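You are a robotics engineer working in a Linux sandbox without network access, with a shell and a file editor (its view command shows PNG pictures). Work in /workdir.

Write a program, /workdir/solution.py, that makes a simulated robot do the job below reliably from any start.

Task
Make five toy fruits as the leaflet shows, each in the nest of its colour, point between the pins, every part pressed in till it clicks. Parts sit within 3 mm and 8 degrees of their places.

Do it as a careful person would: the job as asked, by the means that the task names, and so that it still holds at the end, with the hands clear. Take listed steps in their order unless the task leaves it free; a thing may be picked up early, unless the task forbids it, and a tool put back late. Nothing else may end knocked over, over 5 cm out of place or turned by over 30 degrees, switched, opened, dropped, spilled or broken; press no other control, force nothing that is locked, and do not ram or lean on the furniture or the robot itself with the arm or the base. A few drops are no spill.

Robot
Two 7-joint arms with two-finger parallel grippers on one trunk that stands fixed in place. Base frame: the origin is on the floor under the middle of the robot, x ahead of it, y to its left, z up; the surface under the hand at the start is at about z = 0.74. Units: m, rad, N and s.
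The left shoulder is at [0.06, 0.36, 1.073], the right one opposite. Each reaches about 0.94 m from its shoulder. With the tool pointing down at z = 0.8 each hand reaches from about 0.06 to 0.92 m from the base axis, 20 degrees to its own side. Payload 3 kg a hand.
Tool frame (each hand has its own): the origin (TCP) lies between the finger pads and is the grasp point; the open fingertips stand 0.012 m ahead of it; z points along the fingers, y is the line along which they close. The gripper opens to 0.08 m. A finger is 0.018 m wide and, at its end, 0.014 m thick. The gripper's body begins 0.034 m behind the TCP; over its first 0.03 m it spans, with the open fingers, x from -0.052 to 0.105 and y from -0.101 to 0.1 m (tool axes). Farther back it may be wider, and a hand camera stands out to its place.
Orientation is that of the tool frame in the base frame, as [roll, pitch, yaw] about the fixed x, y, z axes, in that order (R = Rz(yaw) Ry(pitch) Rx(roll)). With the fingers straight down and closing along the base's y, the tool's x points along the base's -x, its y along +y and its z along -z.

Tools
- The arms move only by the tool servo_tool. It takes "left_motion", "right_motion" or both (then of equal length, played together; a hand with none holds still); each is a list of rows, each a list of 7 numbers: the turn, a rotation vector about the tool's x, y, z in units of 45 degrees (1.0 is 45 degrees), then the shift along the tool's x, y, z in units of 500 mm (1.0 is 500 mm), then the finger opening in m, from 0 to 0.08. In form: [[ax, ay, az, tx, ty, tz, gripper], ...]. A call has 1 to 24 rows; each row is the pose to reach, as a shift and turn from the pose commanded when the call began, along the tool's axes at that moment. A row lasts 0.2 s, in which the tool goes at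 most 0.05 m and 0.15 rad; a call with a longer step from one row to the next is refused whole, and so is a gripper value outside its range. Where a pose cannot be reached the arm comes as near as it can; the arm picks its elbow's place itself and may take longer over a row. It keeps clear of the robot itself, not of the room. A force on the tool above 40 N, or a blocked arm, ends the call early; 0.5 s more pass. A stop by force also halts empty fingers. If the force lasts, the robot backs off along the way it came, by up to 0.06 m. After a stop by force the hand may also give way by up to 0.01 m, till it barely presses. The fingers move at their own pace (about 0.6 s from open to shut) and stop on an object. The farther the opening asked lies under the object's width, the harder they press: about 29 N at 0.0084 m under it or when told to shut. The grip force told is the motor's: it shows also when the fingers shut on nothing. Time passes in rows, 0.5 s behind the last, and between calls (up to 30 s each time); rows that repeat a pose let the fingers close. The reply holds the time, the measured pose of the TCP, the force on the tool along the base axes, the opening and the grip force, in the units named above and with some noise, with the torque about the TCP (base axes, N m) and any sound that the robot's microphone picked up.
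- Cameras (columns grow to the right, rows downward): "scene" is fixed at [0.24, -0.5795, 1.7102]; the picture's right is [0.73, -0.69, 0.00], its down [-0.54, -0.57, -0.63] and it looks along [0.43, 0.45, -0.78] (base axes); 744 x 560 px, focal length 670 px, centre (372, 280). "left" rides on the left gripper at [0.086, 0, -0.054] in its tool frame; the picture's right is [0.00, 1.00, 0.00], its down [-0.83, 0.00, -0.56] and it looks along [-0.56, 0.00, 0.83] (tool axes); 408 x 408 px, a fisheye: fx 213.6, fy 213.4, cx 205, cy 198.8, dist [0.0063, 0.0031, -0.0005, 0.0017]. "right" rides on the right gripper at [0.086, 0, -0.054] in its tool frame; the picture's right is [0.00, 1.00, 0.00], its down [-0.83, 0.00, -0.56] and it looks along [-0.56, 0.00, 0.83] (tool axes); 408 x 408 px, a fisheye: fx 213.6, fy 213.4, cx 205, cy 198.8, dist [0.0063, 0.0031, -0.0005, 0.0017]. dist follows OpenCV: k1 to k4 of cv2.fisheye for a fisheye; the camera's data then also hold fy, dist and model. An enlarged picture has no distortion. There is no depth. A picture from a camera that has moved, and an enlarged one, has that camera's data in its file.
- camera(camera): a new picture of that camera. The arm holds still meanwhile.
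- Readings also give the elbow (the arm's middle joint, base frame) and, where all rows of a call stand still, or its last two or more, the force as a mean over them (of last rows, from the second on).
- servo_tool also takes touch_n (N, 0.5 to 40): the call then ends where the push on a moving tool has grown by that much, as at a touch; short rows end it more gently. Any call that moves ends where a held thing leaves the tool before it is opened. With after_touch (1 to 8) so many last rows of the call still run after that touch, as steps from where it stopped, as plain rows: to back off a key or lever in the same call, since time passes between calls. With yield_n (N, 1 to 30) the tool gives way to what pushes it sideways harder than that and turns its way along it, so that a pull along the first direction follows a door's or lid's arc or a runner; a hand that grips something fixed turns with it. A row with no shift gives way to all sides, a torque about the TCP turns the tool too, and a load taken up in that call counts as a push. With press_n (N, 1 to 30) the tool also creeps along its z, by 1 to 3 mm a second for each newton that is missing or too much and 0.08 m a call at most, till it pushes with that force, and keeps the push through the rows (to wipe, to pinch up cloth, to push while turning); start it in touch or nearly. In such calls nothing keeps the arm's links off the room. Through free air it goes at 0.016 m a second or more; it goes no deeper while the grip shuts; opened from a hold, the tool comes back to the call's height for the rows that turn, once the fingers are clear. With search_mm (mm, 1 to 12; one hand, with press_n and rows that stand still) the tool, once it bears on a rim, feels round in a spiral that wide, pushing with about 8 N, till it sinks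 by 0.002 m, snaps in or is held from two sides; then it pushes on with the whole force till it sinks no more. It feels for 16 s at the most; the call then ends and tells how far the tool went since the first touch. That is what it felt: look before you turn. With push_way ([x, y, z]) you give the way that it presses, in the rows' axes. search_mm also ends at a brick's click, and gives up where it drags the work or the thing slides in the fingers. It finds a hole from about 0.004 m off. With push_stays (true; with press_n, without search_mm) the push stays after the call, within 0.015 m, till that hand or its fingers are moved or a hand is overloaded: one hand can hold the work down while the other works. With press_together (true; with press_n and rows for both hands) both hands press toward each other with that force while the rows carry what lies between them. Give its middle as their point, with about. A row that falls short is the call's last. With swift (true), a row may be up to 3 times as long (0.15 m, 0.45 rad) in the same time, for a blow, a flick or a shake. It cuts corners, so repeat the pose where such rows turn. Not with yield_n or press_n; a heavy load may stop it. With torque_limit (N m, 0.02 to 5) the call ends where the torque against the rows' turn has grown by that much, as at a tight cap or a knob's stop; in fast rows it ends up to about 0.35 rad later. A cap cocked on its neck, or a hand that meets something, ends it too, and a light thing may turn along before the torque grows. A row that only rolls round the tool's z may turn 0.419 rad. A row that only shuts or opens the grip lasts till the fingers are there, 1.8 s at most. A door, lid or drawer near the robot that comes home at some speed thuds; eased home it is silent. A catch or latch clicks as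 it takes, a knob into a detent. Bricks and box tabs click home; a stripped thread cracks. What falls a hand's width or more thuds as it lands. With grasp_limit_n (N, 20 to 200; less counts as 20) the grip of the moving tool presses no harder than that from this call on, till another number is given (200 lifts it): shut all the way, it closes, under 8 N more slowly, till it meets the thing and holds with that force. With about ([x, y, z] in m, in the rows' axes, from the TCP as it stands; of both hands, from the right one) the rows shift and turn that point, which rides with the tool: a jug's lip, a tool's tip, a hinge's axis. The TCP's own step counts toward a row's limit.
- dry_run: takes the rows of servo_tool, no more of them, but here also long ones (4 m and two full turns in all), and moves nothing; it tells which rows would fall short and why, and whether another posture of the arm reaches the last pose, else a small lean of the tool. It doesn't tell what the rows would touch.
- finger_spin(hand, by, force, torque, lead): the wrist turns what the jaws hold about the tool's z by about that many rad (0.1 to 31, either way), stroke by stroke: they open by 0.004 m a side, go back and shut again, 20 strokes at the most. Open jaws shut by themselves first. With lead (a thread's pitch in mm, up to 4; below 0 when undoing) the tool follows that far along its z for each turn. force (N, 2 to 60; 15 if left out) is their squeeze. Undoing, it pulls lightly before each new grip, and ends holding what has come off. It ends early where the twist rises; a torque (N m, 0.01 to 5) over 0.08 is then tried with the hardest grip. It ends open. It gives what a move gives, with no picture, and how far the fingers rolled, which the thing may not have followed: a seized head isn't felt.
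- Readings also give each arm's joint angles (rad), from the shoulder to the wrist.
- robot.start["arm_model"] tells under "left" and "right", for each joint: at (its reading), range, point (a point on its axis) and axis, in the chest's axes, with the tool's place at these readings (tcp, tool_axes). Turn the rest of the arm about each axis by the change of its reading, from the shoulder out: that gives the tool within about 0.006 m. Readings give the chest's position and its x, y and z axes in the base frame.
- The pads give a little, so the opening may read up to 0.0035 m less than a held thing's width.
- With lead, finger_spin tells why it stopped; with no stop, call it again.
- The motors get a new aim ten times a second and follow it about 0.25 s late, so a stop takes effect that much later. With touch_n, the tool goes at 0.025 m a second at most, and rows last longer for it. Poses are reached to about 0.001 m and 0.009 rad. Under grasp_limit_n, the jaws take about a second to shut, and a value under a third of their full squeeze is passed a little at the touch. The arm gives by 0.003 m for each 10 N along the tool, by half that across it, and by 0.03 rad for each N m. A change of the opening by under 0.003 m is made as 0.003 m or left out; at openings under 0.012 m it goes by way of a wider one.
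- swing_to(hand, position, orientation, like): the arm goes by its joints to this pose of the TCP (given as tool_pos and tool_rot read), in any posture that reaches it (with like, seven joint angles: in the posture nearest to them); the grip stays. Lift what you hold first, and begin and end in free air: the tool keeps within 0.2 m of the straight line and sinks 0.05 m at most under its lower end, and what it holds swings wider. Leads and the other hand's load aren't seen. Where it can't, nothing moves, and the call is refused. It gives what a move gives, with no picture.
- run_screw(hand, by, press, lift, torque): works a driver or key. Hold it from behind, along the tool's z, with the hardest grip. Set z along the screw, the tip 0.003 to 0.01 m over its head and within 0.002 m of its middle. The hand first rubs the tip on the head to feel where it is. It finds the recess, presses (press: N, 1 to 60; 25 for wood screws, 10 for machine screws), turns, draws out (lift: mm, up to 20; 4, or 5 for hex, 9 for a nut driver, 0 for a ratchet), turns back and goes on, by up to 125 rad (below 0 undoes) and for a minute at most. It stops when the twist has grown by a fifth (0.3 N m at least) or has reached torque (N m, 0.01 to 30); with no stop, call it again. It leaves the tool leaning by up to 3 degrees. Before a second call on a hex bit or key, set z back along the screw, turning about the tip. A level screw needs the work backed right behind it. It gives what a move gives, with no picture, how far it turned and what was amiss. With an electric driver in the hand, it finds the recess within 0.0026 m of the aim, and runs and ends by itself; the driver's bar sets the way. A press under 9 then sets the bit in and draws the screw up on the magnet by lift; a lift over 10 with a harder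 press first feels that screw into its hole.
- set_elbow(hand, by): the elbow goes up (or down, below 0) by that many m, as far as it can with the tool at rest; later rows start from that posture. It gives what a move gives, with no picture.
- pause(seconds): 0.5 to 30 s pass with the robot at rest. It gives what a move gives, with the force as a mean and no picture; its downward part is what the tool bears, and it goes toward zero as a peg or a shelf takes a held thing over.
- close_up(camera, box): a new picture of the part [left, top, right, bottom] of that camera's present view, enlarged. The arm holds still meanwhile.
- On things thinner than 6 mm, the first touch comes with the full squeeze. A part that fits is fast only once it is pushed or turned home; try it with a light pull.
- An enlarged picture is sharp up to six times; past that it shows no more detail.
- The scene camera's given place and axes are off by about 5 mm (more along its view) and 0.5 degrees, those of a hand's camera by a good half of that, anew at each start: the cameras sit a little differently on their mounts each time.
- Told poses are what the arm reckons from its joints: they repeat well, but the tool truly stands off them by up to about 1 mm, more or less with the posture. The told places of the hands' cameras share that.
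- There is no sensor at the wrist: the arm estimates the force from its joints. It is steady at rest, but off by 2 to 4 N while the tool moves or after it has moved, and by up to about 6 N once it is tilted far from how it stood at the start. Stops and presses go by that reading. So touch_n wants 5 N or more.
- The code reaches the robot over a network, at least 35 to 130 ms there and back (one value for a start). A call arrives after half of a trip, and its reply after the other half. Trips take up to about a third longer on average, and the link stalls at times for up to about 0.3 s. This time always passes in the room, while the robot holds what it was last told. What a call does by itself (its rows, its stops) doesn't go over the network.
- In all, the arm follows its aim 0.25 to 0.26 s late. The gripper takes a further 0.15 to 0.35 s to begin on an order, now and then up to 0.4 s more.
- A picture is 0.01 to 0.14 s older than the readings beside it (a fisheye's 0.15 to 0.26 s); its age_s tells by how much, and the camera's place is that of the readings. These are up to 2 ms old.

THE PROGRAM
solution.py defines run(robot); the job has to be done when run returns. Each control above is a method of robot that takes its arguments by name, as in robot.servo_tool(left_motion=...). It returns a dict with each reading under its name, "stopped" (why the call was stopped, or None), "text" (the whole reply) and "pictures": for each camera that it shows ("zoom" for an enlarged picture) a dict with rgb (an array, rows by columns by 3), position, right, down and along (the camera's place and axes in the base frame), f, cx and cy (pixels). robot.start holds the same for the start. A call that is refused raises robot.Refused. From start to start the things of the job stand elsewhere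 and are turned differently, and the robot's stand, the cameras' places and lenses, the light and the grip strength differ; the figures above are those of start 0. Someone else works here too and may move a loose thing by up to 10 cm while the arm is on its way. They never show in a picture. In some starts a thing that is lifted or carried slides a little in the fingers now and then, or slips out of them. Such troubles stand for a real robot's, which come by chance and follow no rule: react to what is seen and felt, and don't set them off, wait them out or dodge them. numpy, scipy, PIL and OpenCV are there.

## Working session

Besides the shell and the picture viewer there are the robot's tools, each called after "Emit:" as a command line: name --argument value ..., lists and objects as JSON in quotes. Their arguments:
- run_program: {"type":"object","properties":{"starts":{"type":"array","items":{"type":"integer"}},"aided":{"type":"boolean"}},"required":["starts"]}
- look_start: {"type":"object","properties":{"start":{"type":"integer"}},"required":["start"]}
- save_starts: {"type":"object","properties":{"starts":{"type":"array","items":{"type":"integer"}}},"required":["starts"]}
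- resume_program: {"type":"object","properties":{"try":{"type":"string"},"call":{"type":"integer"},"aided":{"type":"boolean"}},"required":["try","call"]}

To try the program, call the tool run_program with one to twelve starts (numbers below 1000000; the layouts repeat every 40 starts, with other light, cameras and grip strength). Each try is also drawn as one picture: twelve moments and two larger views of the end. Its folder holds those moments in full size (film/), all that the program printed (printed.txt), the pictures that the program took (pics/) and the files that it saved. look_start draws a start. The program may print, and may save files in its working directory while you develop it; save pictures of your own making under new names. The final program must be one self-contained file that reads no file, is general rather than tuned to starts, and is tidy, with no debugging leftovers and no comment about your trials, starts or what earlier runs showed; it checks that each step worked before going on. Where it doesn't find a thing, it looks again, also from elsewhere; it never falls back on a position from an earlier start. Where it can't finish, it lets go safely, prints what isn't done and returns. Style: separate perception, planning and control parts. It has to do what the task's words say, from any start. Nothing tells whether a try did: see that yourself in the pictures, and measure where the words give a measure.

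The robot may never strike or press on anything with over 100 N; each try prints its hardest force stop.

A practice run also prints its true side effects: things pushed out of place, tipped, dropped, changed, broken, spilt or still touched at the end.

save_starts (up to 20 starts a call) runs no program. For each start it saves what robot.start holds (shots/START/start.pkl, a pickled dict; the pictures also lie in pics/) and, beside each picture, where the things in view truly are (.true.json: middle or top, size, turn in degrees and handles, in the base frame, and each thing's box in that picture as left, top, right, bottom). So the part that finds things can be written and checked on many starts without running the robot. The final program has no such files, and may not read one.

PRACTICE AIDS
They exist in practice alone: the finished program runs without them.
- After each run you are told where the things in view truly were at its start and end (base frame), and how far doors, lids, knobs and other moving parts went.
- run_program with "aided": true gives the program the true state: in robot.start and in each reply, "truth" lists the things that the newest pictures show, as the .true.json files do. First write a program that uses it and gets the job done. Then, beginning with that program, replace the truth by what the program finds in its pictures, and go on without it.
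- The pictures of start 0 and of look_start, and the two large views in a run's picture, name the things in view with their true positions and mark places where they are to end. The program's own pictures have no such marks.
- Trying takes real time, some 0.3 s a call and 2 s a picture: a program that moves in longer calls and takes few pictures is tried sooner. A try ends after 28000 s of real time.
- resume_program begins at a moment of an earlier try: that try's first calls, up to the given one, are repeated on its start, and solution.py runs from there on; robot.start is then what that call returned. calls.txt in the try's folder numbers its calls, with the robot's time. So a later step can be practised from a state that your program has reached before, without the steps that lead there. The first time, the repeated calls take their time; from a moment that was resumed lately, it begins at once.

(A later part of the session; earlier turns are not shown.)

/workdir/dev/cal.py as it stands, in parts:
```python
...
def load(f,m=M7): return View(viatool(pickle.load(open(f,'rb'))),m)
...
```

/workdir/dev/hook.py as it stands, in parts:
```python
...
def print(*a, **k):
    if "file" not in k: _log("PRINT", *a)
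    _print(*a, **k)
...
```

```bash
cd /workdir && sed -n 312,342p src/p3_plan.py; cat dev/hook.py; cat dev/x_drop.py; cat dev/lg.py dev/sm.py dev/ov.py dev/ed.py
```

```text
LEAF_HOLD = Hold(shift(-10 * MM, 0, 0.5 * MM), 4.3 * MM, 39.7 * MM, (0,))
ROOT_HOLD = Hold(shift(0.5 * MM, 0, 0.5 * MM), 4.3 * MM, 39 * MM, (0,))
FORK_HOLD = Hold(shift(0, 2 * MM), 4.3 * MM, 22 * MM, (-90,))
# Holds that only serve to fetch a part out of a tight spot.
POINT_HOLDS = [point_hold(azimuth) for azimuth in (-66, 66, 90)]
SINGLE_LEAF_HOLDS = [Hold(shift(-15.8 * MM, side * 7.4 * MM, 0.5 * MM), 4.3 * MM, 11 * MM, (-36.5 * side,))
                     for side in (-1, 1)]
# The giver's hold and azimuth, and the taker's, whose fingers pass each other in a handover.
HANDOVERS = {(DEEP_HOLD, 42): (DEEP_HOLD, -42), (DEEP_HOLD, -42): (DEEP_HOLD, 42),
             (LEAF_HOLD, 0): (FORK_HOLD, -90), (ROOT_HOLD, 0): (FORK_HOLD, -90),
             (FORK_HOLD, -90): (LEAF_HOLD, 0)}


@dataclass(frozen=True)
class Grasp:
    side: str
    hold: Hold
    azimuth: float
    pitch: float
    flipped: bool

    def tool(self, pose, floor=0.0):
        """The tool's pose on a part that lies at pose, with the fingertips clear of the floor."""
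        tool = (pose @ turn("z", self.azimuth) @ self.hold.point @ turn("y", self.pitch)
                @ turn("z", 180 * self.flipped) @ HAND_DOWN @ shift(z=-self.hold.depth))
        tips = transform(tool, grid([-0.008, 0.008], [-0.03, 0.03], [FINGERTIP]))
        shallowest = FINGERTIP - 0.5 * MM - self.hold.depth
        return tool @ shift(z=-np.clip(floor + 0.7 * MM - tips[:, 2].min(), 0, shallowest))

    def resemblance(self, other):
        if self.hold is not other.hold or abs(self.azimuth - other.azimuth) > 15:


# ======================= dev hook =======================
import pickle as _pk, time as _tm, traceback as _tb
np.set_printoptions(precision=2, suppress=True, linewidth=170)
VERBOSE = globals().get('VERBOSE', False)
_LOG = open("log.txt", "w", buffering=1)
_S = dict(n=0, t=0.0, truth={}, ov=0, save=SAVE_VIEWS)
def _log(*a):
    print(f"[{_S['n']:4d} {_S['t']:6.1f}]", *a, file=_LOG)
def _p(T):
    return f"({T[0,3]*1e3:.1f},{T[1,3]*1e3:.1f},{T[2,3]*1e3:.1f}) h{heading(T):.1f} l{lean(T):.1f}"
def _d(T):
    return f"d{np.round(T[:3,3]*1e3,1)} r{np.round(rotation_vector(T),1)}"
_print = print
def print(*a, **k):
    if "file" not in k: _log("PRINT", *a)
    _print(*a, **k)
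_call = Link.call
def _c(self, name, **kw):
    _S['n'] += 1
    r = _call(self, name, **kw)
    _S['t'] = r.get('time_s', _S['t'])
    if r.get('truth'):
        _S['truth'] = r['truth']
    if VERBOSE and name == 'servo_tool':
        side = 'left' if 'left_motion' in kw else 'right'
        _log('   v', side, len(kw[side + '_motion']), np.round(kw[side + '_motion'][-1], 2), r[side + '_tool_pos'], r[side + '_tool_rot'], r[side + '_joint angles'], r['text'].split('time_s')[0][:200].replace('\n', ' '))
    heard = [l for l in r['text'].splitlines() if l.startswith('heard')]
    opts = {k: v for k, v in kw.items() if not k.endswith('motion') and k not in ('box', 'camera', 'push_way')}
    if r.get('stopped') or heard or opts:
        side = 'left' if 'left_motion' in kw else 'right'
        _log('   call', name, opts, 'STOPPED ' + str(r['stopped']) if r.get('stopped') else '', heard, r.get(side + '_wrist_force'), r.get(side + '_tool_pos'), r.get(side + '_opening'))
    return r
Link.call = _c
_vi = View.__init__
def _v(self, picture, pose, white):
    _vi(self, picture, pose, white); self.picture = {k: picture[k] for k in ('rgb', 'f', 'cx', 'cy')}; self.white = white
View.__init__ = _v
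_look = Hand.look
def _l(self, point, radius):
    v = _look(self, point, radius); v.n = _S['n']; v.tool = self.pose; v.side = self.side; v.opening = self.opening; v.truth = _S['truth']
    if _S['save']:
        _pk.dump(dict(picture=v.picture, white=v.white, pose=v.pose, tool=v.tool, side=v.side, opening=v.opening, truth=v.truth), open(f"v{v.n:04d}.pkl", "wb"))
    return v
Hand.look = _l
def _ov(v, shape, pose, text):
    im = np.clip(v.image * 1.2, 0, 255).astype(np.uint8); im[::4, ::4][v.blind[::4, ::4] > 0] = (0, 0, 255)
    try:
        for a in v.project(transform(pose, shape.outline(v, pose)[0]))[::2]:
            cv2.circle(im, tuple(np.rint(np.clip(a, -999, 999)).astype(int).tolist()), 1, (255, 255, 255), -1)
    except Exception: pass
    cv2.putText(im, f"{getattr(v,'n',0)} " + text, (2, 14), 0, 0.5, (0, 255, 255), 1)
    cv2.imwrite(f"ov{getattr(v,'n',0):04d}.jpg", im[..., ::-1])
def _terr(v, kind, colour, pose):
    tr = getattr(v, 'truth', None)
    if not tr: return ''
    tr = tr['things'] if isinstance(tr, dict) else tr
    c = [t for t in tr if (('leaf sprig' in t['name']) if kind == 'sprig' else (colour in t['name'] and 'shell' in t['name']))]
    if not c: return ''
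    ctr = transform(pose, np.array([-0.0006 if kind == 'sprig' else 0.0036, 0, 0]))
    t = min(c, key=lambda t: np.linalg.norm(np.array(t['centre'])[:2] - ctr[:2]) + 0.003 * (kind not in t['name']))
    return f"ERR {np.round((ctr - t['centre']) * 1e3, 1)} yaw {(heading(pose) - t['yaw'] - 90 + 180) % 360 - 180:.1f} [{t['name']}]"
_fp = find_part
def find_part(views, kind, colour, *a, **k):
    t = _tm.process_time(); f = _fp(views, kind, colour, *a, **k); view = views[-1]
    if _S['save']: _pk.dump(dict(kind=kind, colour=colour, a=a, k=k, pose=f.pose, q=f.quality, why=_S.get('why'), views=[v.n for v in views], blind=[np.packbits(v.blind) for v in views]), open(f"f{view.n:04d}.pkl", "wb"))
    _log(f"  find{len(views)} {kind} {colour} q{f.quality:.2f} {_p(f.pose)} {_terr(view, kind, colour, f.pose)} {_tm.process_time()-t:.1f}s")
    for v in views: _ov(v, SHAPES[kind], f.pose, f"{kind} {colour} q{f.quality:.2f}")
    return f
_ag = align_groove
def align_groove(view, pose):
    p = _ag(view, pose); _log(f"  groove {_p(pose)} -> {_p(p)} {_terr(view, 'face', '', p)}")
    _pk.dump(dict(picture=view.picture, white=view.white, pose=view.pose, truth=view.truth, guess=pose), open(f"groove{view.n:04d}.pkl", "wb"))
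    return p
_fj = fit_jig
def fit_jig(view, *a, **k):
    f = _fj(view, *a, **k); _log(f"  jig q{f.quality:.2f} {_p(f.pose)}"); _ov(view, LABELS, f.pose, f"jig q{f.quality:.2f}"); return f
_fo = fit_outline
def fit_outline(views, shape, colour, guess, *a, **k):
    f = _fo(views, shape, colour, guess, *a, **k)
    if 'visible' in k:
        v = views[0]; _log(f"  seat {colour} q{f.quality:.2f} {_p(guess)} -> {_p(f.pose)} {_terr(v, 'back', colour, f.pose)}"); _ov(v, shape, f.pose, f"seat q{f.quality:.2f}")
        _pk.dump(dict(picture=v.picture, white=v.white, pose=v.pose, tool=v.tool, side=v.side, opening=v.opening, truth=v.truth, colour=colour, guess=guess), open(f"seat{v.n:04d}.pkl", "wb"))
    return f
_fl = find_leaflet
def find_leaflet(views):
    t = _tm.process_time(); f = _fl(views); _log(f"  leaflet q{f.quality:.2f} {_p(f.pose)} {_tm.process_time()-t:.1f}s"); return f
_cm = calibrate_mount
def calibrate_mount(*a):
    f = _cm(*a); _log(f"  mount q{f.quality:.2f} {_d(inverse(CAMERA_MOUNT) @ f.pose)}"); return f
_pt = plan_transfer
def plan_transfer(world, arms, part, *a, **k):
    t = _tm.process_time(); p = _pt(world, arms, part, *a, **k)
    _log(f"PLAN {part} at {_p(part.pose)}:", p and f"{p.grasp.side} {([k for k, v in globals().items() if v is p.grasp.hold] + ['EXTRA'])[0]} az{p.grasp.azimuth} p{p.grasp.pitch} {'F' * p.grasp.flipped} -> {p.target} cost {p.cost:.0f}", f"{_tm.process_time()-t:.1f}s"); return p
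_wrap_done = 1
def _wrap(name):
    f = getattr(Job, name)
    def g(self, *a, **k):
        _S['why'] = name
        _log(name, *[str(x) if isinstance(x, (str, Part)) else getattr(x, 'side', None) or getattr(x, 'colour', '') for x in a])
        g0 = getattr(a[0], 'grip', None) if a else None
        if name in ('confirm',) and isinstance(a[0], Hand): _log('  joints', a[0].side, self.link.readings[a[0].side + '_joint angles'])
        r = f(self, *a, **k)
        if name == 'check_grip': _log('  slide', _d(inverse(g0) @ a[0].grip), a[0].opening)
        if name == 'pick' and r: _log('  grip', _d(a[0].grip), a[0].opening)
        if isinstance(r, np.ndarray) and r.shape == (4, 4): _log("  ->", name, _p(r), _d(r) if name in ('pick', 'measure_in_hand') else '', {s: h.opening for s, h in self.hands.items()})
        return r
    setattr(Job, name, g)
for _n in WRAP:
    if hasattr(Job, _n): _wrap(_n)
_run = run
def run(robot):
    try:
        _run(robot)
    except Exception:
        _log(_tb.format_exc()); _print(_tb.format_exc())
    _log("END cpu", _tm.process_time())
    _print("calls", _S['n'], "time", _S['t'])

# ---- experiment: every part is let go once, at a random row of its first carry ----
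import os
_rng = np.random.default_rng()
_dropped = set()
DROP_KINDS = globals().get('DROP_KINDS', ('back', 'sprig', 'face'))
_play = Hand.play
def _play2(self, steps, **options):
    part = self.load
    moving = [k for k, s in enumerate(steps) if k == 0 or distance(s, steps[k - 1]) > 0.002]
    if part is not None and not options and id(part) not in _dropped and part.kind in DROP_KINDS and distance(steps[-1], np.eye(4)) > 0.008:
        hits = [k for k in moving if _rng.random() < 0.05]
        if hits:
            k = hits[0]; _dropped.add(id(part))
            steps = steps[:k + 4]; steps += steps[-1:] * (k + 4 - len(steps))
            rows = [[*map(float, np.r_[rotation_vector(s) / 45, s[:3, 3] / 0.5]), 0.0 if i < k - 1 else float(self.opening + 0.012)] for i, s in enumerate(steps)]
            self.link.call("servo_tool", **{self.side + "_motion": rows})
            self.link.call("pause", seconds=0.5)
            _log('DROP', str(part), _p(self.pose))
            return _play(self, [np.eye(4)] * 3)
    return _play(self, steps, **options)
Hand.play = _play2
import sys,re
f=f'/workdir/runs/{sys.argv[1]}/log.txt'; a,b=(int(sys.argv[2]),int(sys.argv[3])) if len(sys.argv)>3 else (0,10**9)
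for l in open(f):
    m=re.match(r'\[\s*(\d+)\s+([\d.]+)\] (.*)',l)
    if not m: print(l.rstrip()); continue
    n=int(m[1]); t=m[3]
    if not a<=n<=b: continue
    if re.match(r'(confirm|check_grip|place|stand_back|  jig|  joints|recover|pick)',t): continue
    if 'touch_n' in t and 'STOPPED' not in t: continue
    t=re.sub(r" \{'left.*\}",'',t); t=re.sub(r' \d+\.\ds$','',t); t=re.sub(r'\[[a-z ]+\]$','',t); t=t.replace('call servo_tool ','')
    t=re.sub(r'STOPPED stopped in row \d+ \(\w+ hand\): the force on the tool changed.*?got','TOUCH',t)
    print(n,t[:200])
"""summary of runs: python3 dev/sm.py 028"""
import sys,re,glob,ast
import numpy as np
for d in sorted(sum((glob.glob(f'/workdir/runs/{p}*') for p in sys.argv[1:]),[])):
    try: L=open(d+'/log.txt').read().splitlines()
    except Exception: continue
    j3=[abs(ast.literal_eval(l[l.rindex('['):])[2]) for l in L if '  joints' in l]
    snaps=sum(l.count('heard: snap') for l in L)
    print(d.split('/')[-1], 'snaps',snaps,'plans',sum('PLAN' in l for l in L),'inspect',sum('] inspect' in l for l in L),'glimpse',sum('] glimpse' in l for l in L),'swing',sum('swing_to' in l for l in L),'j3max',max(j3,default=0), L[-1][:60])
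    for l in L:
        if ('PRINT' in l and 'All five' not in l) or 'Traceback' in l or 'Error' in l or ('heard' in l and 'snap' not in l) or ('STOPPED' in l and 'as much as was asked' not in l):
            print('    ',re.sub(r'\s+',' ',l)[:190])
import sys,cv2,numpy as np
# ov.py run:n,n,n run:n ... -> /tmp/m.png
ims=[]
for a in sys.argv[1:]:
    r,ns=a.split(':')
    for n in ns.split(','):
        i=cv2.imread(f'/workdir/runs/{r}/ov{int(n):04d}.jpg')
        if i is None: i=cv2.imread(f'/workdir/runs/{r}/s{int(n):04d}.jpg')
        if i is not None: ims.append(i)
cols=min(len(ims),4 if len(ims)<=8 else 6); s=380 if cols<=4 else 290
ims=[cv2.resize(i,(s,s),interpolation=cv2.INTER_AREA) for i in ims]; ims+=[ims[0]*0]*(-len(ims)%cols)
cv2.imwrite('/tmp/m.png',np.vstack([np.hstack(ims[k:k+cols]) for k in range(0,len(ims),cols)]))
def sub(f,a,b,cnt=1):
    f='/workdir/src/'+{'0':'p0_head','1':'p1_models','2':'p2_vision','3':'p3_plan','4':'p4_control','5':'p5_job'}.get(f,f)+'.py'
    s=open(f).read(); assert s.count(a)==cnt,(f,s.count(a),a); open(f,'w').write(s.replace(a,b))
def cut(f,a,b,new):
    f='/workdir/src/'+{'0':'p0_head','1':'p1_models','2':'p2_vision','3':'p3_plan','4':'p4_control','5':'p5_job'}.get(f,f)+'.py'
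    s=open(f).read(); assert s.count(a)==1,(f,s.count(a),a); i=s.index(a); j=s.index(b,i+1) if b else len(s); open(f,'w').write(s[:i]+new+s[j:])
```

```bash
cd /workdir && ls runs/044_start18 | head; wc runs/044_start18/log.txt; grep -n "pop\|snap" runs/044_start18/log.txt | head -50; cat /tmp/g.py | head -70
```

```text
calls.txt
film
film.png
groove0300.pkl
groove1163.pkl
groove1165.pkl
groove1331.pkl
groove1333.pkl
groove1362.pkl
groove1364.pkl
 1025 14283 88512 runs/044_start18/log.txt
59:[  91   88.2]    call servo_tool {'press_n': 16}  ['heard: snap'] [-6.9, 4.1, 17.7] [0.6258, 0.0907, 0.7822] 0.0179
124:[ 181  195.7]    call servo_tool {'press_n': 16}  ['heard: snap'] [-6.8, 3.0, 15.4] [0.6098, 0.0913, 0.7854] 0.0
219:[ 295  350.6]    call servo_tool {}  ['heard: snap'] [-8.4, -4.9, 11.6] [0.6237, 0.0894, 0.788] 0.0304
291:[ 390  469.3]    call servo_tool {'press_n': 16}  ['heard: snap'] [-4.1, 4.2, 15.8] [0.6256, 0.0286, 0.7823] 0.0184
317:[ 428  527.5]    call servo_tool {'press_n': 16}  ['heard: snap'] [-3.7, -3.1, 16.9] [0.626, -0.0334, 0.783] 0.0177
409:[ 572  727.5]    call servo_tool {'press_n': 16}  ['heard: snap'] [-6.4, 5.0, 15.4] [0.6255, -0.0959, 0.7825] 0.0185
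459:[ 651  835.2]    call servo_tool {'press_n': 16}  ['heard: snap'] [-3.6, 2.5, 15.9] [0.6266, -0.1582, 0.7824] 0.018
547:[ 784 1056.3]    call servo_tool {'press_n': 16}  ['heard: snap'] [-3.0, -2.1, 16.3] [0.609, 0.0284, 0.7862] 0.0
610:[ 912 1199.0]    call servo_tool {'press_n': 16}  ['heard: snap'] [-4.6, -1.7, 16.2] [0.6093, -0.0959, 0.7862] 0.0
662:[ 999 1325.0]    call servo_tool {'press_n': 16}  ['heard: snap'] [-3.3, -1.5, 14.4] [0.609, -0.1579, 0.7861] 0.0
789:[1171 1645.3]    call servo_tool {'press_n': 16}  ['heard: snap'] [-4.5, -3.6, 16.6] [0.6255, 0.0285, 0.8005] 0.0
853:[1265 1824.4]    call servo_tool {}  ['heard: pop'] [0.0, 1.1, 0.9] [0.613, -0.1296, 0.8088] 0.0386
905:[1339 1976.6]    call servo_tool {'press_n': 16}  ['heard: snap'] [-4.7, -2.0, 15.7] [0.6242, -0.0959, 0.8006] 0.0
1010:[1492 2255.5]    call servo_tool {'press_n': 16}  ['heard: snap'] [-6.3, 6.2, 14.7] [0.6254, -0.1578, 0.7995] 0.0
import sys,glob,pickle,numpy as np
src=''.join(open(f).read() for f in sorted(glob.glob('/workdir/src/p[0-2]*.py')))
exec(src)
D=[]
for f in sorted(glob.glob('/workdir/runs/0*/groove*.pkl')):
    d=pickle.load(open(f,'rb')); v=View(d['picture'],d['pose'],d['white'])
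    tr=d['truth']; tr=tr['things'] if isinstance(tr,dict) else tr
    if not tr: continue
    t=min([t for t in tr if 'face' in t['name']],key=lambda t:np.linalg.norm(np.array(t['centre'][:2])-d['guess'][:2,3]))
    D.append((f,v,d['guess'],t['yaw']+90,t['name']))
def groove(view,pose,lo=-62,hi=30,sig=3,order=2,norm=False):
    along, across = np.radians(np.arange(lo, hi, 2.0)), np.radians(np.arange(-13, 13.1, 0.5))
    tilt, side = np.meshgrid(along, across, indexing="ij")
    band = SHELL_RADIUS * np.stack([np.sin(tilt) * np.cos(side), np.sin(side), np.cos(tilt) * np.cos(side)], -1)
    shade = np.log(view.hsv[..., 2] + 10)
    def sharpness(turned):
        p = gaussian_filter1d(sample(shade, view.project(transform(turned, band))), sig, axis=1, order=order)[:,6:-6]
        if norm: p=unit(p-p.mean(1,keepdims=True))
        return np.sum(np.mean(p, axis=0) ** 2)
    return max((pose @ turn("z", yaw) for yaw in np.arange(-30, 30.1, 0.5)), key=sharpness)
print('sil',np.round([heading(g)-y for f,v,g,y,n in D],1))
for kw in []:
    e=np.array([heading(groove(v,g,**kw))-y for f,v,g,y,n in D]); s=np.array(['start16' in d[0] for d in D])
    print(kw,'16: %.1f+-%.1f  17: %.1f+-%.1f max %.1f'%(e[s].mean(),e[s].std(),e[~s].mean(),e[~s].std(),abs(e).max()))
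ims=[]
for f,v,g,y,n in D[::4]:
    g=rigid(g[:3,3])@turn('z',y)
    tilt, side = np.meshgrid(np.radians(np.arange(-85,50,0.5)), np.radians(np.arange(-25,25,0.5)), indexing="ij")
    band = SHELL_RADIUS * np.stack([np.sin(tilt) * np.cos(side), np.sin(side), np.cos(tilt) * np.cos(side)], -1)
    p=sample(np.log(v.hsv[...,2]+10),v.project(transform(g,band))); p=p-gaussian_filter1d(p,12,axis=1)
    ims.append(np.clip(128+p*900,0,255).astype(np.uint8))
cv2.imwrite('/tmp/m.png',cv2.resize(np.hstack(ims),None,fx=1.5,fy=1.5))
e=np.array([heading(align_groove(v,g))-y for f,v,g,y,n in D]); print('final',e.mean(),e.std(),abs(e).max())
```

```bash
cd /workdir && python3 dev/lg.py 044_start18 999 1345 | cut -c1-170
```

```text
999    {'press_n': 16}  ['heard: snap'] [-3.3, -1.5, 14.4] [0.609, -0.1579, 0.7861] 0.0
1001 assemble face yellow
1001 PLAN yellow face shell at (686.1,-370.9,760.1) h3.0 l0.8: right TIP_HOLD az0 p0  -> seat cost 1
1004   find1 face yellow q0.90 (685.2,-371.7,760.3) h3.6 l1.5 ERR [-0.2 -0.5 -7.8] yaw -0.4 
1005   find1 face green q0.95 (623.5,-373.6,760.6) h-16.1 l3.3 ERR [-0.1 -0.6 -7.6] yaw -0.1 
1012   grip d[ 0.7  0.1 11.6] r[  -0.2 -179.7    0.1] 0.0328
1014    call pause {'seconds': 0.5}  [] [0.7, -0.6, 0.5] [0.6252, 0.0222, 0.8315] 0.0449
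1014 DROP yellow face shell (625.2,22.2,831.5) h-179.1 l179.8
1015 PRINT yellow fruit: the yellow face shell slipped out of the fingers
1016    call pause {'seconds': 1.5}  [] [1.0, -0.5, 0.6] [0.6252, 0.0222, 0.8314] 0.0
1016 survey 
1016 glimpse   
1025   find1 face red q0.89 (593.5,-277.2,758.4) h-21.9 l3.0 ERR [ 0.8  0.5 -9.7] yaw -0.9 
1026   find1 face yellow q0.88 (721.7,-66.8,747.3) h20.1 l1.4 ERR [-0.9 -0.6 -6.8] yaw 0.1 
1027   find1 face green q0.94 (622.7,-373.1,761.1) h-16.4 l1.5 ERR [-0.8 -0.1 -7. ] yaw -0.4 
1028   find1 face purple q0.96 (570.4,-338.7,757.6) h-81.2 l1.0 ERR [ -0.1  -0.2 -10.4] yaw -0.2 
1028 glimpse   
1036 inspect yellow face shell 
1045   find3 face yellow q0.92 (723.6,-65.5,745.7) h19.9 l0.6 ERR [ 1.   0.8 -8.3] yaw -0.1 
1045 PLAN yellow face shell at (723.6,-65.5,745.7) h19.9 l0.6: right TIP_HOLD az-12 p0  -> seat cost 98
1048    call swing_to {'hand': 'left', 'position': [0.4196, 0.4504, 1.0006], 'orientation': [-3.136, 0.0, 3.138], 'like': [0, 0, 0, 2, 0, 1, 0]}  [] [0.8, 0.0, -0.3] [0.4
1052   find1 face yellow q0.96 (722.7,-66.2,746.7) h19.6 l1.6 ERR [ 0.1  0.  -7.4] yaw -0.4 
1057    {'touch_n': 7} TOUCH [] [-0.1, -0.3, 1.9] [0.7234, -0.0656, 0.7687] 0.0389
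1057 PRINT yellow fruit: the fingers met something beside the yellow face shell
1058    call pause {'seconds': 1.5}  [] [-0.1, -0.3, 1.9] [0.7235, -0.0656, 0.7687] 0.0389
1059 PLAN yellow face shell at (722.7,-66.2,746.7) h19.6 l1.6: right TIP_HOLD az22 p0  -> seat cost 97
1062   find1 face yellow q0.93 (723.2,-66.3,746.7) h19.5 l1.3 ERR [ 0.6 -0.1 -7.3] yaw -0.5 
1067    {'touch_n': 7} TOUCH [] [0.2, -0.9, 2.8] [0.7245, -0.0659, 0.7691] 0.0381
1067 PRINT yellow fruit: the fingers met something beside the yellow face shell
1068    call pause {'seconds': 1.5}  [] [3.1, 0.8, 2.1] [0.7235, -0.066, 0.7692] 0.0381
1069 PLAN yellow face shell at (723.2,-66.3,746.7) h19.5 l1.3: right TIP_HOLD az42 p0  -> table cost 104
1072   find1 face yellow q0.88 (723.7,-66.2,746.3) h19.7 l0.8 ERR [ 1.1  0.  -7.7] yaw -0.3 
1077    {'touch_n': 7} TOUCH [] [-0.8, 1.2, 1.1] [0.7247, -0.0661, 0.7691] 0.041
1077 PRINT yellow fruit: the fingers met something beside the yellow face shell
1078    call pause {'seconds': 1.5}  [] [-1.2, 1.3, 1.0] [0.7247, -0.0661, 0.7692] 0.041
1079 PLAN yellow face shell at (723.7,-66.2,746.3) h19.7 l0.8: left TIP_HOLD az-22 p-5  -> seat cost 119
1085   find1 face yellow q0.97 (723.6,-65.3,745.4) h20.0 l1.2 ERR [ 0.   0.9 -8.7] yaw -0.0 
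1090    {'touch_n': 7} TOUCH [] [0.1, 0.3, 1.5] [0.7223, -0.0652, 0.7671] 0.0381
1090 PRINT yellow fruit: the fingers met something beside the yellow face shell
1091    call pause {'seconds': 1.5}  [] [1.3, 0.2, 1.3] [0.4209, -0.4496, 1.0007] 0.041
1092 PLAN yellow face shell at (723.6,-65.3,745.4) h20.0 l1.2: right TIP_HOLD az22 p-10  -> seat cost 134
1098   find1 face yellow q0.93 (723.9,-66.2,746.5) h19.3 l1.3 ERR [ 0.3 -0.  -7.6] yaw -0.7 
1101    {'touch_n': 7} TOUCH [] [-1.0, -1.5, 2.4] [0.7223, -0.0679, 0.7701] 0.0381
1101 PRINT yellow fruit: the fingers met something beside the yellow face shell
1102    call pause {'seconds': 1.5}  [] [-0.2, -0.7, 2.3] [0.7213, -0.068, 0.77] 0.0381
1103 PLAN yellow face shell at (723.9,-66.2,746.5) h19.3 l1.3: right TIP_HOLD az-12 p0 F -> seat cost 142
1108   find1 face yellow q0.91 (724.6,-65.3,745.5) h19.6 l1.5 ERR [-0.1  0.9 -8.6] yaw -0.4 
1113    {'touch_n': 7} TOUCH [] [0.1, -1.0, 3.3] [0.7255, -0.0656, 0.7692] 0.0389
1113 PRINT yellow fruit: the fingers met something beside the yellow face shell
1114    call pause {'seconds': 1.5}  [] [0.2, -1.1, 3.3] [0.7256, -0.0658, 0.7692] 0.0389
1115 PLAN yellow face shell at (724.6,-65.3,745.5) h19.6 l1.5: right DEEP_HOLD az42 p0  -> table cost 108
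1119   find1 face yellow q0.90 (724.9,-65.9,746.4) h20.1 l0.8 ERR [ 0.3  0.3 -7.6] yaw 0.1 
1123    {'touch_n': 7} TOUCH [] [0.7, -0.5, 1.4] [0.7255, -0.0653, 0.7687] 0.0389
1123 PRINT yellow fruit: the fingers met something beside the yellow face shell
1124    call pause {'seconds': 1.5}  [] [0.6, -0.3, 1.5] [0.7256, -0.0654, 0.7687] 0.0389
1125 PLAN yellow face shell at (724.9,-65.9,746.4) h20.1 l0.8: right EXTRA az66 p0  -> table cost 95
1128   find1 face yellow q0.85 (725.1,-65.8,746.0) h20.0 l0.5 ERR [ 0.5  0.4 -8. ] yaw -0.0 
1135   grip d[ 5.4  2.  12.6] r[  98.  -150.6   -0. ] 0.0362
1135 set_down right 
1137    {'touch_n': 6} TOUCH [] [0.8, -0.1, 1.7] [0.4848, -0.0287, 0.7534] 0.036
1141   find1 face yellow q0.91 (480.7,-32.3,739.6) h1.7 l0.9 ERR [ 0.3  0.8 -8.5] yaw 0.7 
1141 PLAN yellow face shell at (480.7,-32.3,739.6) h1.7 l0.9: right TIP_HOLD az0 p0  -> seat cost 1
1144   find1 face yellow q0.91 (480.4,-32.7,740.5) h0.9 l1.5 ERR [-0.   0.3 -7.6] yaw -0.1 
1151   grip d[ 0.3 -0.1 12.3] r[ -0.4 179.8   0.1] 0.0326
1153   seat yellow q0.99 (625.2,28.1,769.8) h0.7 l0.0 -> (624.9,28.2,770.6) h0.6 l0.1 ERR [0.5 0.2 8.6] yaw -0.4 
1154   find1 face yellow q0.81 (625.7,27.9,814.7) h0.6 l0.2 ERR [ 0.3 -0.1 -8.3] yaw -0.4 
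1154   find1 face yellow q0.80 (626.0,27.9,814.6) h0.7 l0.4 ERR [ 0.6 -0.  -8.4] yaw -0.3 
1154   slide d[ 0.6  0.  -0.8] r[-0.  0.  0.] 0.0326
1163   find1 face yellow q0.98 (625.1,28.4,771.9) h1.0 l0.1 ERR [ 0.7  0.5 -9.1] yaw -1.0 
1163   groove (625.1,28.4,771.9) h1.0 l0.1 -> (625.1,28.4,771.9) h1.0 l0.1 ERR [ 0.7  0.5 -9.1] yaw -1.0 
1163 press_home yellow face shell 
1165   find1 face yellow q0.98 (625.7,28.2,772.1) h0.9 l0.4 ERR [ 1.3  0.2 -8.9] yaw -1.1 
1165   groove (625.7,28.2,772.1) h0.9 l0.4 -> (625.7,28.2,772.1) h0.4 l0.4 ERR [ 1.3  0.2 -8.9] yaw -1.6 
1171    {'press_n': 16}  ['heard: snap'] [-4.5, -3.6, 16.6] [0.6255, 0.0285, 0.8005] 0.0
1173 assemble face purple
1173 PLAN purple face shell at (570.6,-338.7,757.3) h-81.3 l1.5: right TIP_HOLD az0 p0  -> seat cost 2
1177   find1 face purple q0.94 (570.0,-338.7,759.2) h-81.9 l0.7 ERR [-0.5 -0.3 -8.8] yaw -0.9 
1178   find1 face red q0.92 (593.4,-277.3,759.7) h-21.8 l1.6 ERR [ 0.7  0.4 -8.4] yaw -0.8 
1179   find1 face green q0.93 (623.4,-373.0,760.1) h-16.8 l0.4 ERR [-0.1 -0.1 -8. ] yaw -0.8 
1185   grip d[ 0.  -0.2 11.1] r[  -0.  -180.     0.1] 0.0328
1187    call pause {'seconds': 0.5}  [] [0.3, -2.0, 0.6] [0.6244, -0.0983, 0.8302] 0.0449
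1187 DROP purple face shell (624.4,-98.3,830.2) h-179.8 l179.6
1188 PRINT purple fruit: the purple face shell slipped out of the fingers
1189    call pause {'seconds': 1.5}  [] [0.1, -1.7, 1.9] [0.6243, -0.0982, 0.8302] 0.0
1189 survey 
1189 glimpse   
1198   find1 face red q0.89 (592.9,-277.3,758.9) h-21.8 l2.7 ERR [ 0.3  0.4 -9.3] yaw -0.8 
1199   find1 face green q0.92 (622.3,-373.1,761.2) h-16.5 l1.6 ERR [-1.2 -0.2 -6.9] yaw -0.5 
1200   find1 back purple q0.55 (614.2,-122.1,767.8) h-165.1 l25.5 ERR [-4.2  6.   7. ] yaw 25.9 
1200 glimpse   
1210   find1 face purple q0.46 (614.8,-132.9,757.9) h-83.2 l15.2 ERR [ 0.2 -7.3 -4.1] yaw 107.8 
1210 inspect purple face shell 
1217   find3 face purple q0.70 (611.0,-127.0,767.6) h-9.3 l169.0 ERR [-0.4  1.4  7.1] yaw -178.3 
1217 PLAN purple face shell at (611.0,-127.0,767.6) h-9.3 l169.0: left DEEP_HOLD az-42 p-160 F -> other hand cost 239
1220   find1 face purple q0.72 (612.0,-126.3,767.3) h-8.6 l168.0 ERR [0.5 2.1 6.8] yaw -177.6 
1225    {'touch_n': 7} TOUCH [] [-2.1, 0.7, 2.0] [0.6027, -0.1282, 0.7879] 0.0433
1225 PRINT purple fruit: the fingers met something beside the purple face shell
1226    call pause {'seconds': 1.5}  [] [1.1, -0.2, 0.9] [0.4198, -0.4491, 0.9994] 0.0801
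1227 PLAN purple face shell at (612.0,-126.3,767.3) h-8.6 l168.0: left DEEP_HOLD az-42 p175  -> other hand cost 264
1232   find1 face purple q0.83 (610.1,-127.7,766.8) h-9.1 l168.1 ERR [-1.4  0.7  6.4] yaw -178.1 
1237    {'touch_n': 7} TOUCH [] [-1.8, 2.1, 0.3] [0.6099, -0.1232, 0.7887] 0.0435
1237 PRINT purple fruit: the fingers met something beside the purple face shell
1238    call pause {'seconds': 1.5}  [] [1.3, -0.1, 1.0] [0.4198, -0.4491, 0.9994] 0.0801
1239 PLAN purple face shell at (610.1,-127.7,766.8) h-9.1 l168.1: left DEEP_HOLD az-42 p175 F -> other hand cost 280
1243    call swing_to {'hand': 'left', 'position': [0.4196, 0.4496, 0.9997], 'orientation': [-3.136, -0.002, -3.136], 'like': [0, 0, 0, 2, 0, 1, 0]}  [] [1.5, -1.0, 1.2] 
1247   find1 face purple q0.71 (611.1,-126.8,766.1) h-9.5 l168.2 ERR [-0.4  1.6  5.6] yaw -178.5 
1252    {'touch_n': 7} TOUCH [] [0.2, 1.9, 2.4] [0.6115, -0.1212, 0.7882] 0.0435
1252 PRINT purple fruit: the fingers met something beside the purple face shell
1253    call pause {'seconds': 1.5}  [] [1.0, -0.7, 0.8] [0.4198, -0.4492, 0.9995] 0.0801
1254 PLAN purple face shell at (611.1,-126.8,766.1) h-9.5 l168.2: left EXTRA az90 p145 F -> table cost 296
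1259   find1 face purple q0.89 (611.0,-126.8,767.6) h-9.4 l166.7 ERR [-0.5  1.6  7.1] yaw -178.4 
1265    {}  ['heard: pop'] [0.0, 1.1, 0.9] [0.613, -0.1296, 0.8088] 0.0386
1265   grip d[-0.1 -2.9  6.2] r[-27.3 -27.6  87.1] 0.0386
1265 set_down left 
1271   find1 face purple q0.92 (480.2,-28.7,755.8) h-0.3 l178.6 ERR [0.8 1.2 7.9] yaw 179.7 
1271 PLAN purple face shell at (480.2,-28.7,755.8) h-0.3 l178.6: left DEEP_HOLD az42 p-180  -> other hand cost 134
1275   find1 face purple q0.79 (479.7,-28.5,755.0) h-0.5 l178.7 ERR [0.3 1.4 7. ] yaw 179.5 
1280   grip d[0.  0.2 6.8] r[ -0.1  -0.1 -41.9] 0.0323
1280 hand_over left
1289   find1 face purple q0.98 (479.6,0.2,889.9) h-179.8 l89.9 ERR [-0.2  8.2  0.2] yaw 88.2 
1289   find1 face purple q1.00 (480.3,-0.6,890.0) h178.4 l87.3 ERR [ 0.3  7.5 -0. ] yaw 86.4 
1289   slide d[ 0.5 -0.1 -0.1] r[ 0. -0.  0.] 0.0323
1300    call swing_to {'hand': 'left', 'position': [0.4202, 0.4497, 1.0], 'orientation': [-3.142, 0.002, 3.135], 'like': [0, 0, 0, 2, 0, 1, 0]}  [] [2.4, 0.1, 2.0] [0.479
1300 set_down right
1305    {'touch_n': 6} TOUCH [] [1.8, -0.8, 3.7] [0.48, -0.0336, 0.7526] 0.0325
1309   find1 face purple q0.83 (481.8,-32.6,740.1) h-0.1 l0.1 ERR [ 0.4  0.4 -7.8] yaw -0.1 
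1309 PLAN purple face shell at (481.8,-32.6,740.1) h-0.1 l0.1: right TIP_HOLD az0 p0  -> seat cost 0
1312   find1 face purple q0.89 (482.0,-32.6,739.5) h0.1 l0.4 ERR [ 0.6  0.4 -8.5] yaw 0.1 
1317    {'touch_n': 7} TOUCH [] [0.7, 0.5, 2.4] [0.4818, -0.0326, 0.7526] 0.0374
1319   grip d[-0.2 -0.  13.1] r[   0.2 -179.9   -0.3] 0.0328
1321   seat purple q0.99 (625.1,-95.6,770.3) h1.4 l0.0 -> (624.9,-95.8,770.5) h1.4 l0.0 ERR [0.5 0.2 8.5] yaw 0.4 
1322   find1 face purple q0.94 (624.8,-96.0,816.1) h1.3 l0.3 ERR [ 1.4  0.1 -8.9] yaw 0.3 
1322   find1 face purple q0.93 (624.6,-96.0,816.1) h0.9 l0.3 ERR [ 1.2  0.  -8.9] yaw -0.1 
1322   slide d[-0.  -0.   0.5] r[-0. -0. -0.] 0.0328
1331   find1 face purple q0.95 (624.6,-95.9,773.1) h1.1 l1.0 ERR [-0.8  0.2 -8. ] yaw -0.9 
1331   groove (624.6,-95.9,773.1) h1.1 l1.0 -> (624.6,-95.9,773.1) h0.6 l1.0 ERR [-0.8  0.2 -8. ] yaw -1.4 
1331 press_home purple face shell 
1333   find1 face purple q0.95 (624.4,-96.0,773.1) h1.2 l1.0 ERR [-1.   0.1 -7.9] yaw -0.8 
1333   groove (624.4,-96.0,773.1) h1.2 l1.0 -> (624.4,-96.0,773.1) h0.7 l1.0 ERR [-1.   0.1 -7.9] yaw -1.3 
1339    {'press_n': 16}  ['heard: snap'] [-4.7, -2.0, 15.7] [0.6242, -0.0959, 0.8006] 0.0
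1341 assemble face green
1341 PLAN green face shell at (623.4,-373.0,760.1) h-16.8 l0.4: right TIP_HOLD az0 p0  -> seat cost 0
1344   find1 face green q0.95 (623.2,-373.1,760.2) h-16.4 l2.1 ERR [-0.3 -0.1 -7.9] yaw -0.4 
```

```bash
cd /workdir && python3 dev/ov.py 044_start18:1026,1052,1085,1217,1259,1321,1331,1333
```

```text
(no output)
```

View /tmp/m.png

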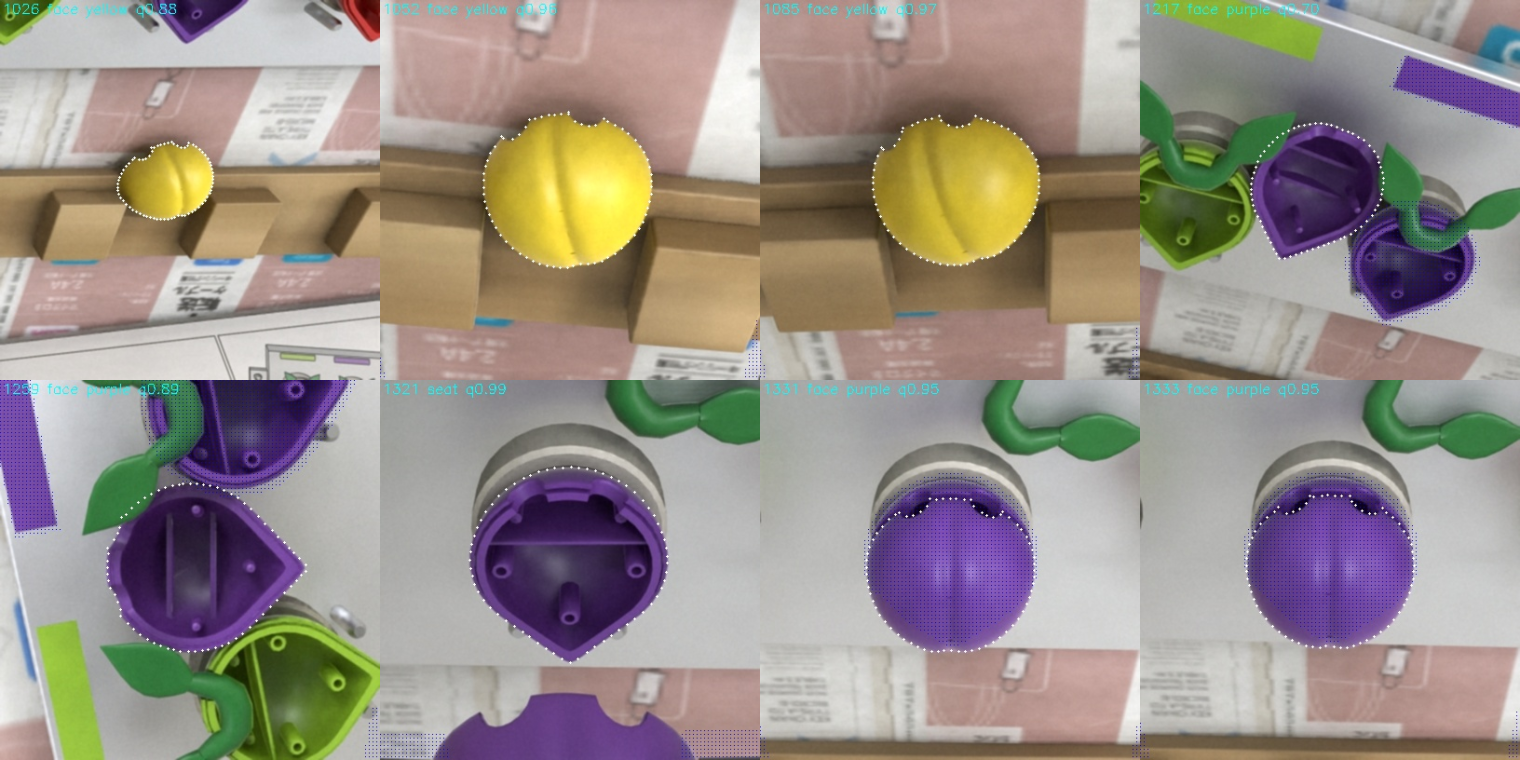

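```bash
cd /workdir && python3 dev/lg.py 044_start18 786 912 | cut -c1-150; ls runs/044_start18/ov08[0-9]*
```

```text
786 assemble sprig red
786 PLAN sprig at (746.1,-33.8,757.7) h2.2 l6.3: right LEAF_HOLD az0 p0  -> seat cost 3
789   find1 sprig leaf q0.99 (745.2,-34.1,758.4) h2.1 l5.8 ERR [-0.4 -0.1  0.4] yaw 0.1 
790   find1 sprig leaf q0.86 (746.0,-97.3,757.6) h8.1 l6.3 ERR [ 0.4 -0.4 -0.4] yaw 0.1 
797   grip d[-9.7 -0.1  5.6] r[  0.3 180.   -0.2] 0.0382
799    call pause {'seconds': 0.5}  [] [1.1, 1.3, 0.6] [0.624, -0.0339, 0.8277] 0.0502
799 DROP sprig (624.0,-33.9,827.7) h179.2 l179.8
800 PRINT red fruit: the sprig slipped out of the fingers
801    call pause {'seconds': 1.5}  [] [0.9, 1.4, 0.4] [0.624, -0.0339, 0.8277] 0.0
801 survey 
801 glimpse   
810   find1 face red q0.89 (593.2,-276.8,757.8) h-21.9 l3.2 ERR [  0.5   0.8 -10.3] yaw -0.9 
811   find1 face yellow q0.96 (684.4,-370.9,760.2) h3.7 l1.2 ERR [-1.1  0.3 -7.9] yaw -0.3 
812   find1 face green q0.94 (622.2,-372.7,760.8) h-16.8 l1.9 ERR [-1.4  0.3 -7.3] yaw -0.8 
813   find1 sprig leaf q0.90 (745.9,-156.8,757.1) h-3.1 l5.3 ERR [ 0.3  1.3 -1. ] yaw -0.1 
814   find1 sprig leaf q0.86 (744.6,-97.0,758.7) h7.6 l5.6 ERR [-1.  -0.1  0.6] yaw -0.4 
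815   find1 face purple q0.97 (569.9,-338.3,757.4) h-81.1 l1.5 ERR [ -0.6   0.2 -10.6] yaw -0.1 
815 glimpse   
817    call swing_to {'hand': 'right', 'position': [0.4204, -0.451, 1.0004], 'orientation': [3.141, 0.0, 3.14], 'like': [0, 0, 0, 2, 0, 1, 0]}  [] [-1
824 glimpse   
834   find1 sprig leaf q0.00 (625.2,-30.7,760.0) h0.0 l0.0 ERR [  0.6   4.3 -10. ] yaw -1.0 
834 inspect sprig 
840   find3 sprig leaf q0.41 (624.7,-34.8,769.7) h-1.8 l55.1 ERR [0.4 0.2 0.2] yaw -2.8 
840 glimpse   
848 glimpse   
856 glimpse   
864 glimpse   
872 glimpse   
880 PRINT The sprig of the red fruit was not found.
880 assemble sprig purple
880 PLAN sprig at (746.0,-97.3,757.6) h8.1 l6.3: right LEAF_HOLD az0 p5  -> seat cost 31
885   find1 sprig leaf q0.99 (745.4,-96.7,758.9) h8.0 l5.8 ERR [-0.2  0.2  0.9] yaw -0.0 
886   find1 sprig leaf q0.99 (745.3,-157.3,758.9) h-2.8 l5.7 ERR [-0.3  0.8  0.8] yaw 0.2 
893   grip d[-9.3  0.6  4. ] r[ -0. 175.   0.] 0.0381
895   seat purple q1.00 (624.9,-94.9,769.7) h0.2 l0.0 -> (625.1,-95.6,770.3) h1.4 l0.0 ERR [0.7 0.5 8.3] yaw 0.4 
896   find1 sprig leaf q0.88 (638.6,-94.5,823.1) h0.0 l0.3 ERR [-1.   0.5  1.1] yaw -1.0 
896   find1 sprig leaf q0.88 (638.7,-94.4,823.0) h0.8 l0.5 ERR [-0.9  0.6  1. ] yaw -0.2 
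896   slide d[-0.2 -0.3  0.3] r[-0. -0.  0.] 0.0381
904   find1 sprig leaf q0.93 (604.6,-96.2,772.8) h0.5 l0.2 ERR [-0.   0.8  0.8] yaw 0.5 
904 press_home sprig 
906   find1 sprig leaf q0.92 (604.3,-96.1,772.8) h0.6 l0.8 ERR [-0.3  0.9  0.7] yaw 0.6 
912    {'press_n': 16}  ['heard: snap'] [-4.6, -1.7, 16.2] [0.6093, -0.0959, 0.7862] 0.0
runs/044_start18/ov0810.jpg
runs/044_start18/ov0811.jpg
runs/044_start18/ov0812.jpg
runs/044_start18/ov0813.jpg
runs/044_start18/ov0814.jpg
runs/044_start18/ov0815.jpg
runs/044_start18/ov0834.jpg
runs/044_start18/ov0836.jpg
runs/044_start18/ov0838.jpg
runs/044_start18/ov0840.jpg
runs/044_start18/ov0885.jpg
runs/044_start18/ov0886.jpg
runs/044_start18/ov0895.jpg
runs/044_start18/ov0896.jpg
```

```bash
cd /workdir && python3 dev/ov.py 044_start18:834,836,838,840
```

```text
(no output)
```

View /tmp/m.png

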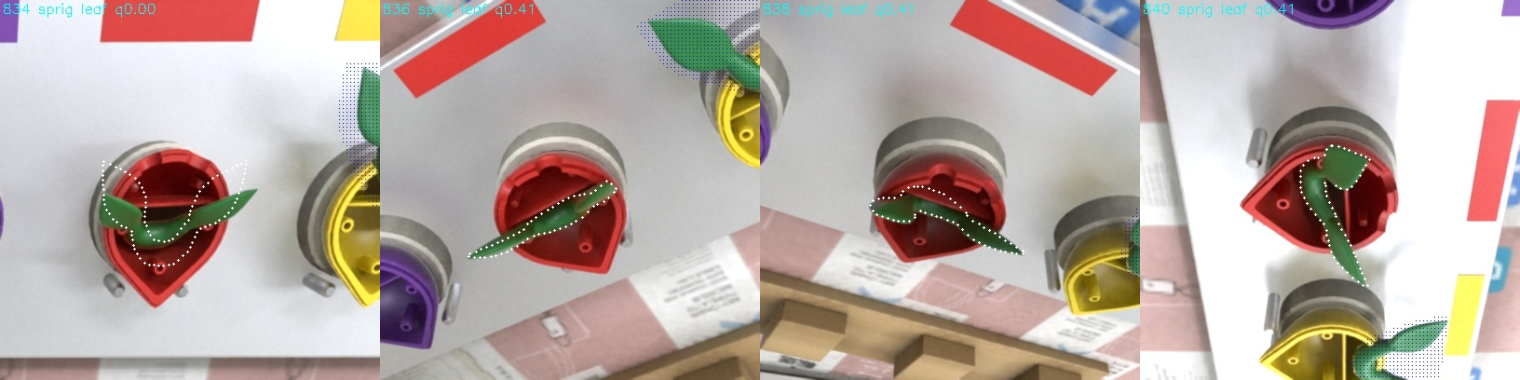

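```bash
cd /workdir && ls shots | head -30; ls shots/0 shots/0/pics; python3 - <<'E'
import json,glob
for f in sorted(glob.glob('/workdir/shots/0/pics/*scene*.true.json')):
    d=json.load(open(f)); d=d['things'] if isinstance(d,dict) else d
    for t in d:
        if 'shell' not in t['name']: print({k:v for k,v in t.items() if k not in('box',)})
E
python3 dev/ov.py 044_start18:789,790,885,886
```

```text
0
1
10
11
12
13
14
15
16
17
18
19
2
3
4
5
6
7
8
9
shots/0:
pics
start.pkl

shots/0/pics:
000_left.json
000_left.png
000_left.true.json
000_right.json
000_right.png
000_right.true.json
000_scene.json
000_scene.png
000_scene.true.json
{'name': 'dark leaf sprig', 'centre': [0.813, -0.034, 0.758], 'size': [0.04, 0.028, 0.006], 'yaw': -76.0, 'tilt': 6, 'foot_top_z': [0.754, 0.763]}
{'name': 'dark leaf sprig', 'centre': [0.823, -0.094, 0.758], 'size': [0.04, 0.028, 0.006], 'yaw': -87.0, 'tilt': 6, 'foot_top_z': [0.754, 0.763]}
{'name': 'dark leaf sprig', 'centre': [0.834, -0.156, 0.758], 'size': [0.04, 0.028, 0.006], 'yaw': -78.0, 'tilt': 6, 'foot_top_z': [0.754, 0.763]}
{'name': 'dark leaf sprig', 'centre': [0.844, -0.218, 0.758], 'size': [0.04, 0.028, 0.006], 'yaw': -72.0, 'tilt': 6, 'foot_top_z': [0.754, 0.763]}
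{'name': 'dark leaf sprig', 'centre': [0.854, -0.278, 0.758], 'size': [0.04, 0.028, 0.006], 'yaw': -83.0, 'tilt': 6, 'foot_top_z': [0.754, 0.763]}
{'name': 'small steel tray', 'centre': [0.676, 0.125, 0.747], 'size': [0.21, 0.15, 0.014], 'yaw': 15.0, 'tilt': 0, 'foot_top_z': [0.74, 0.754]}
```

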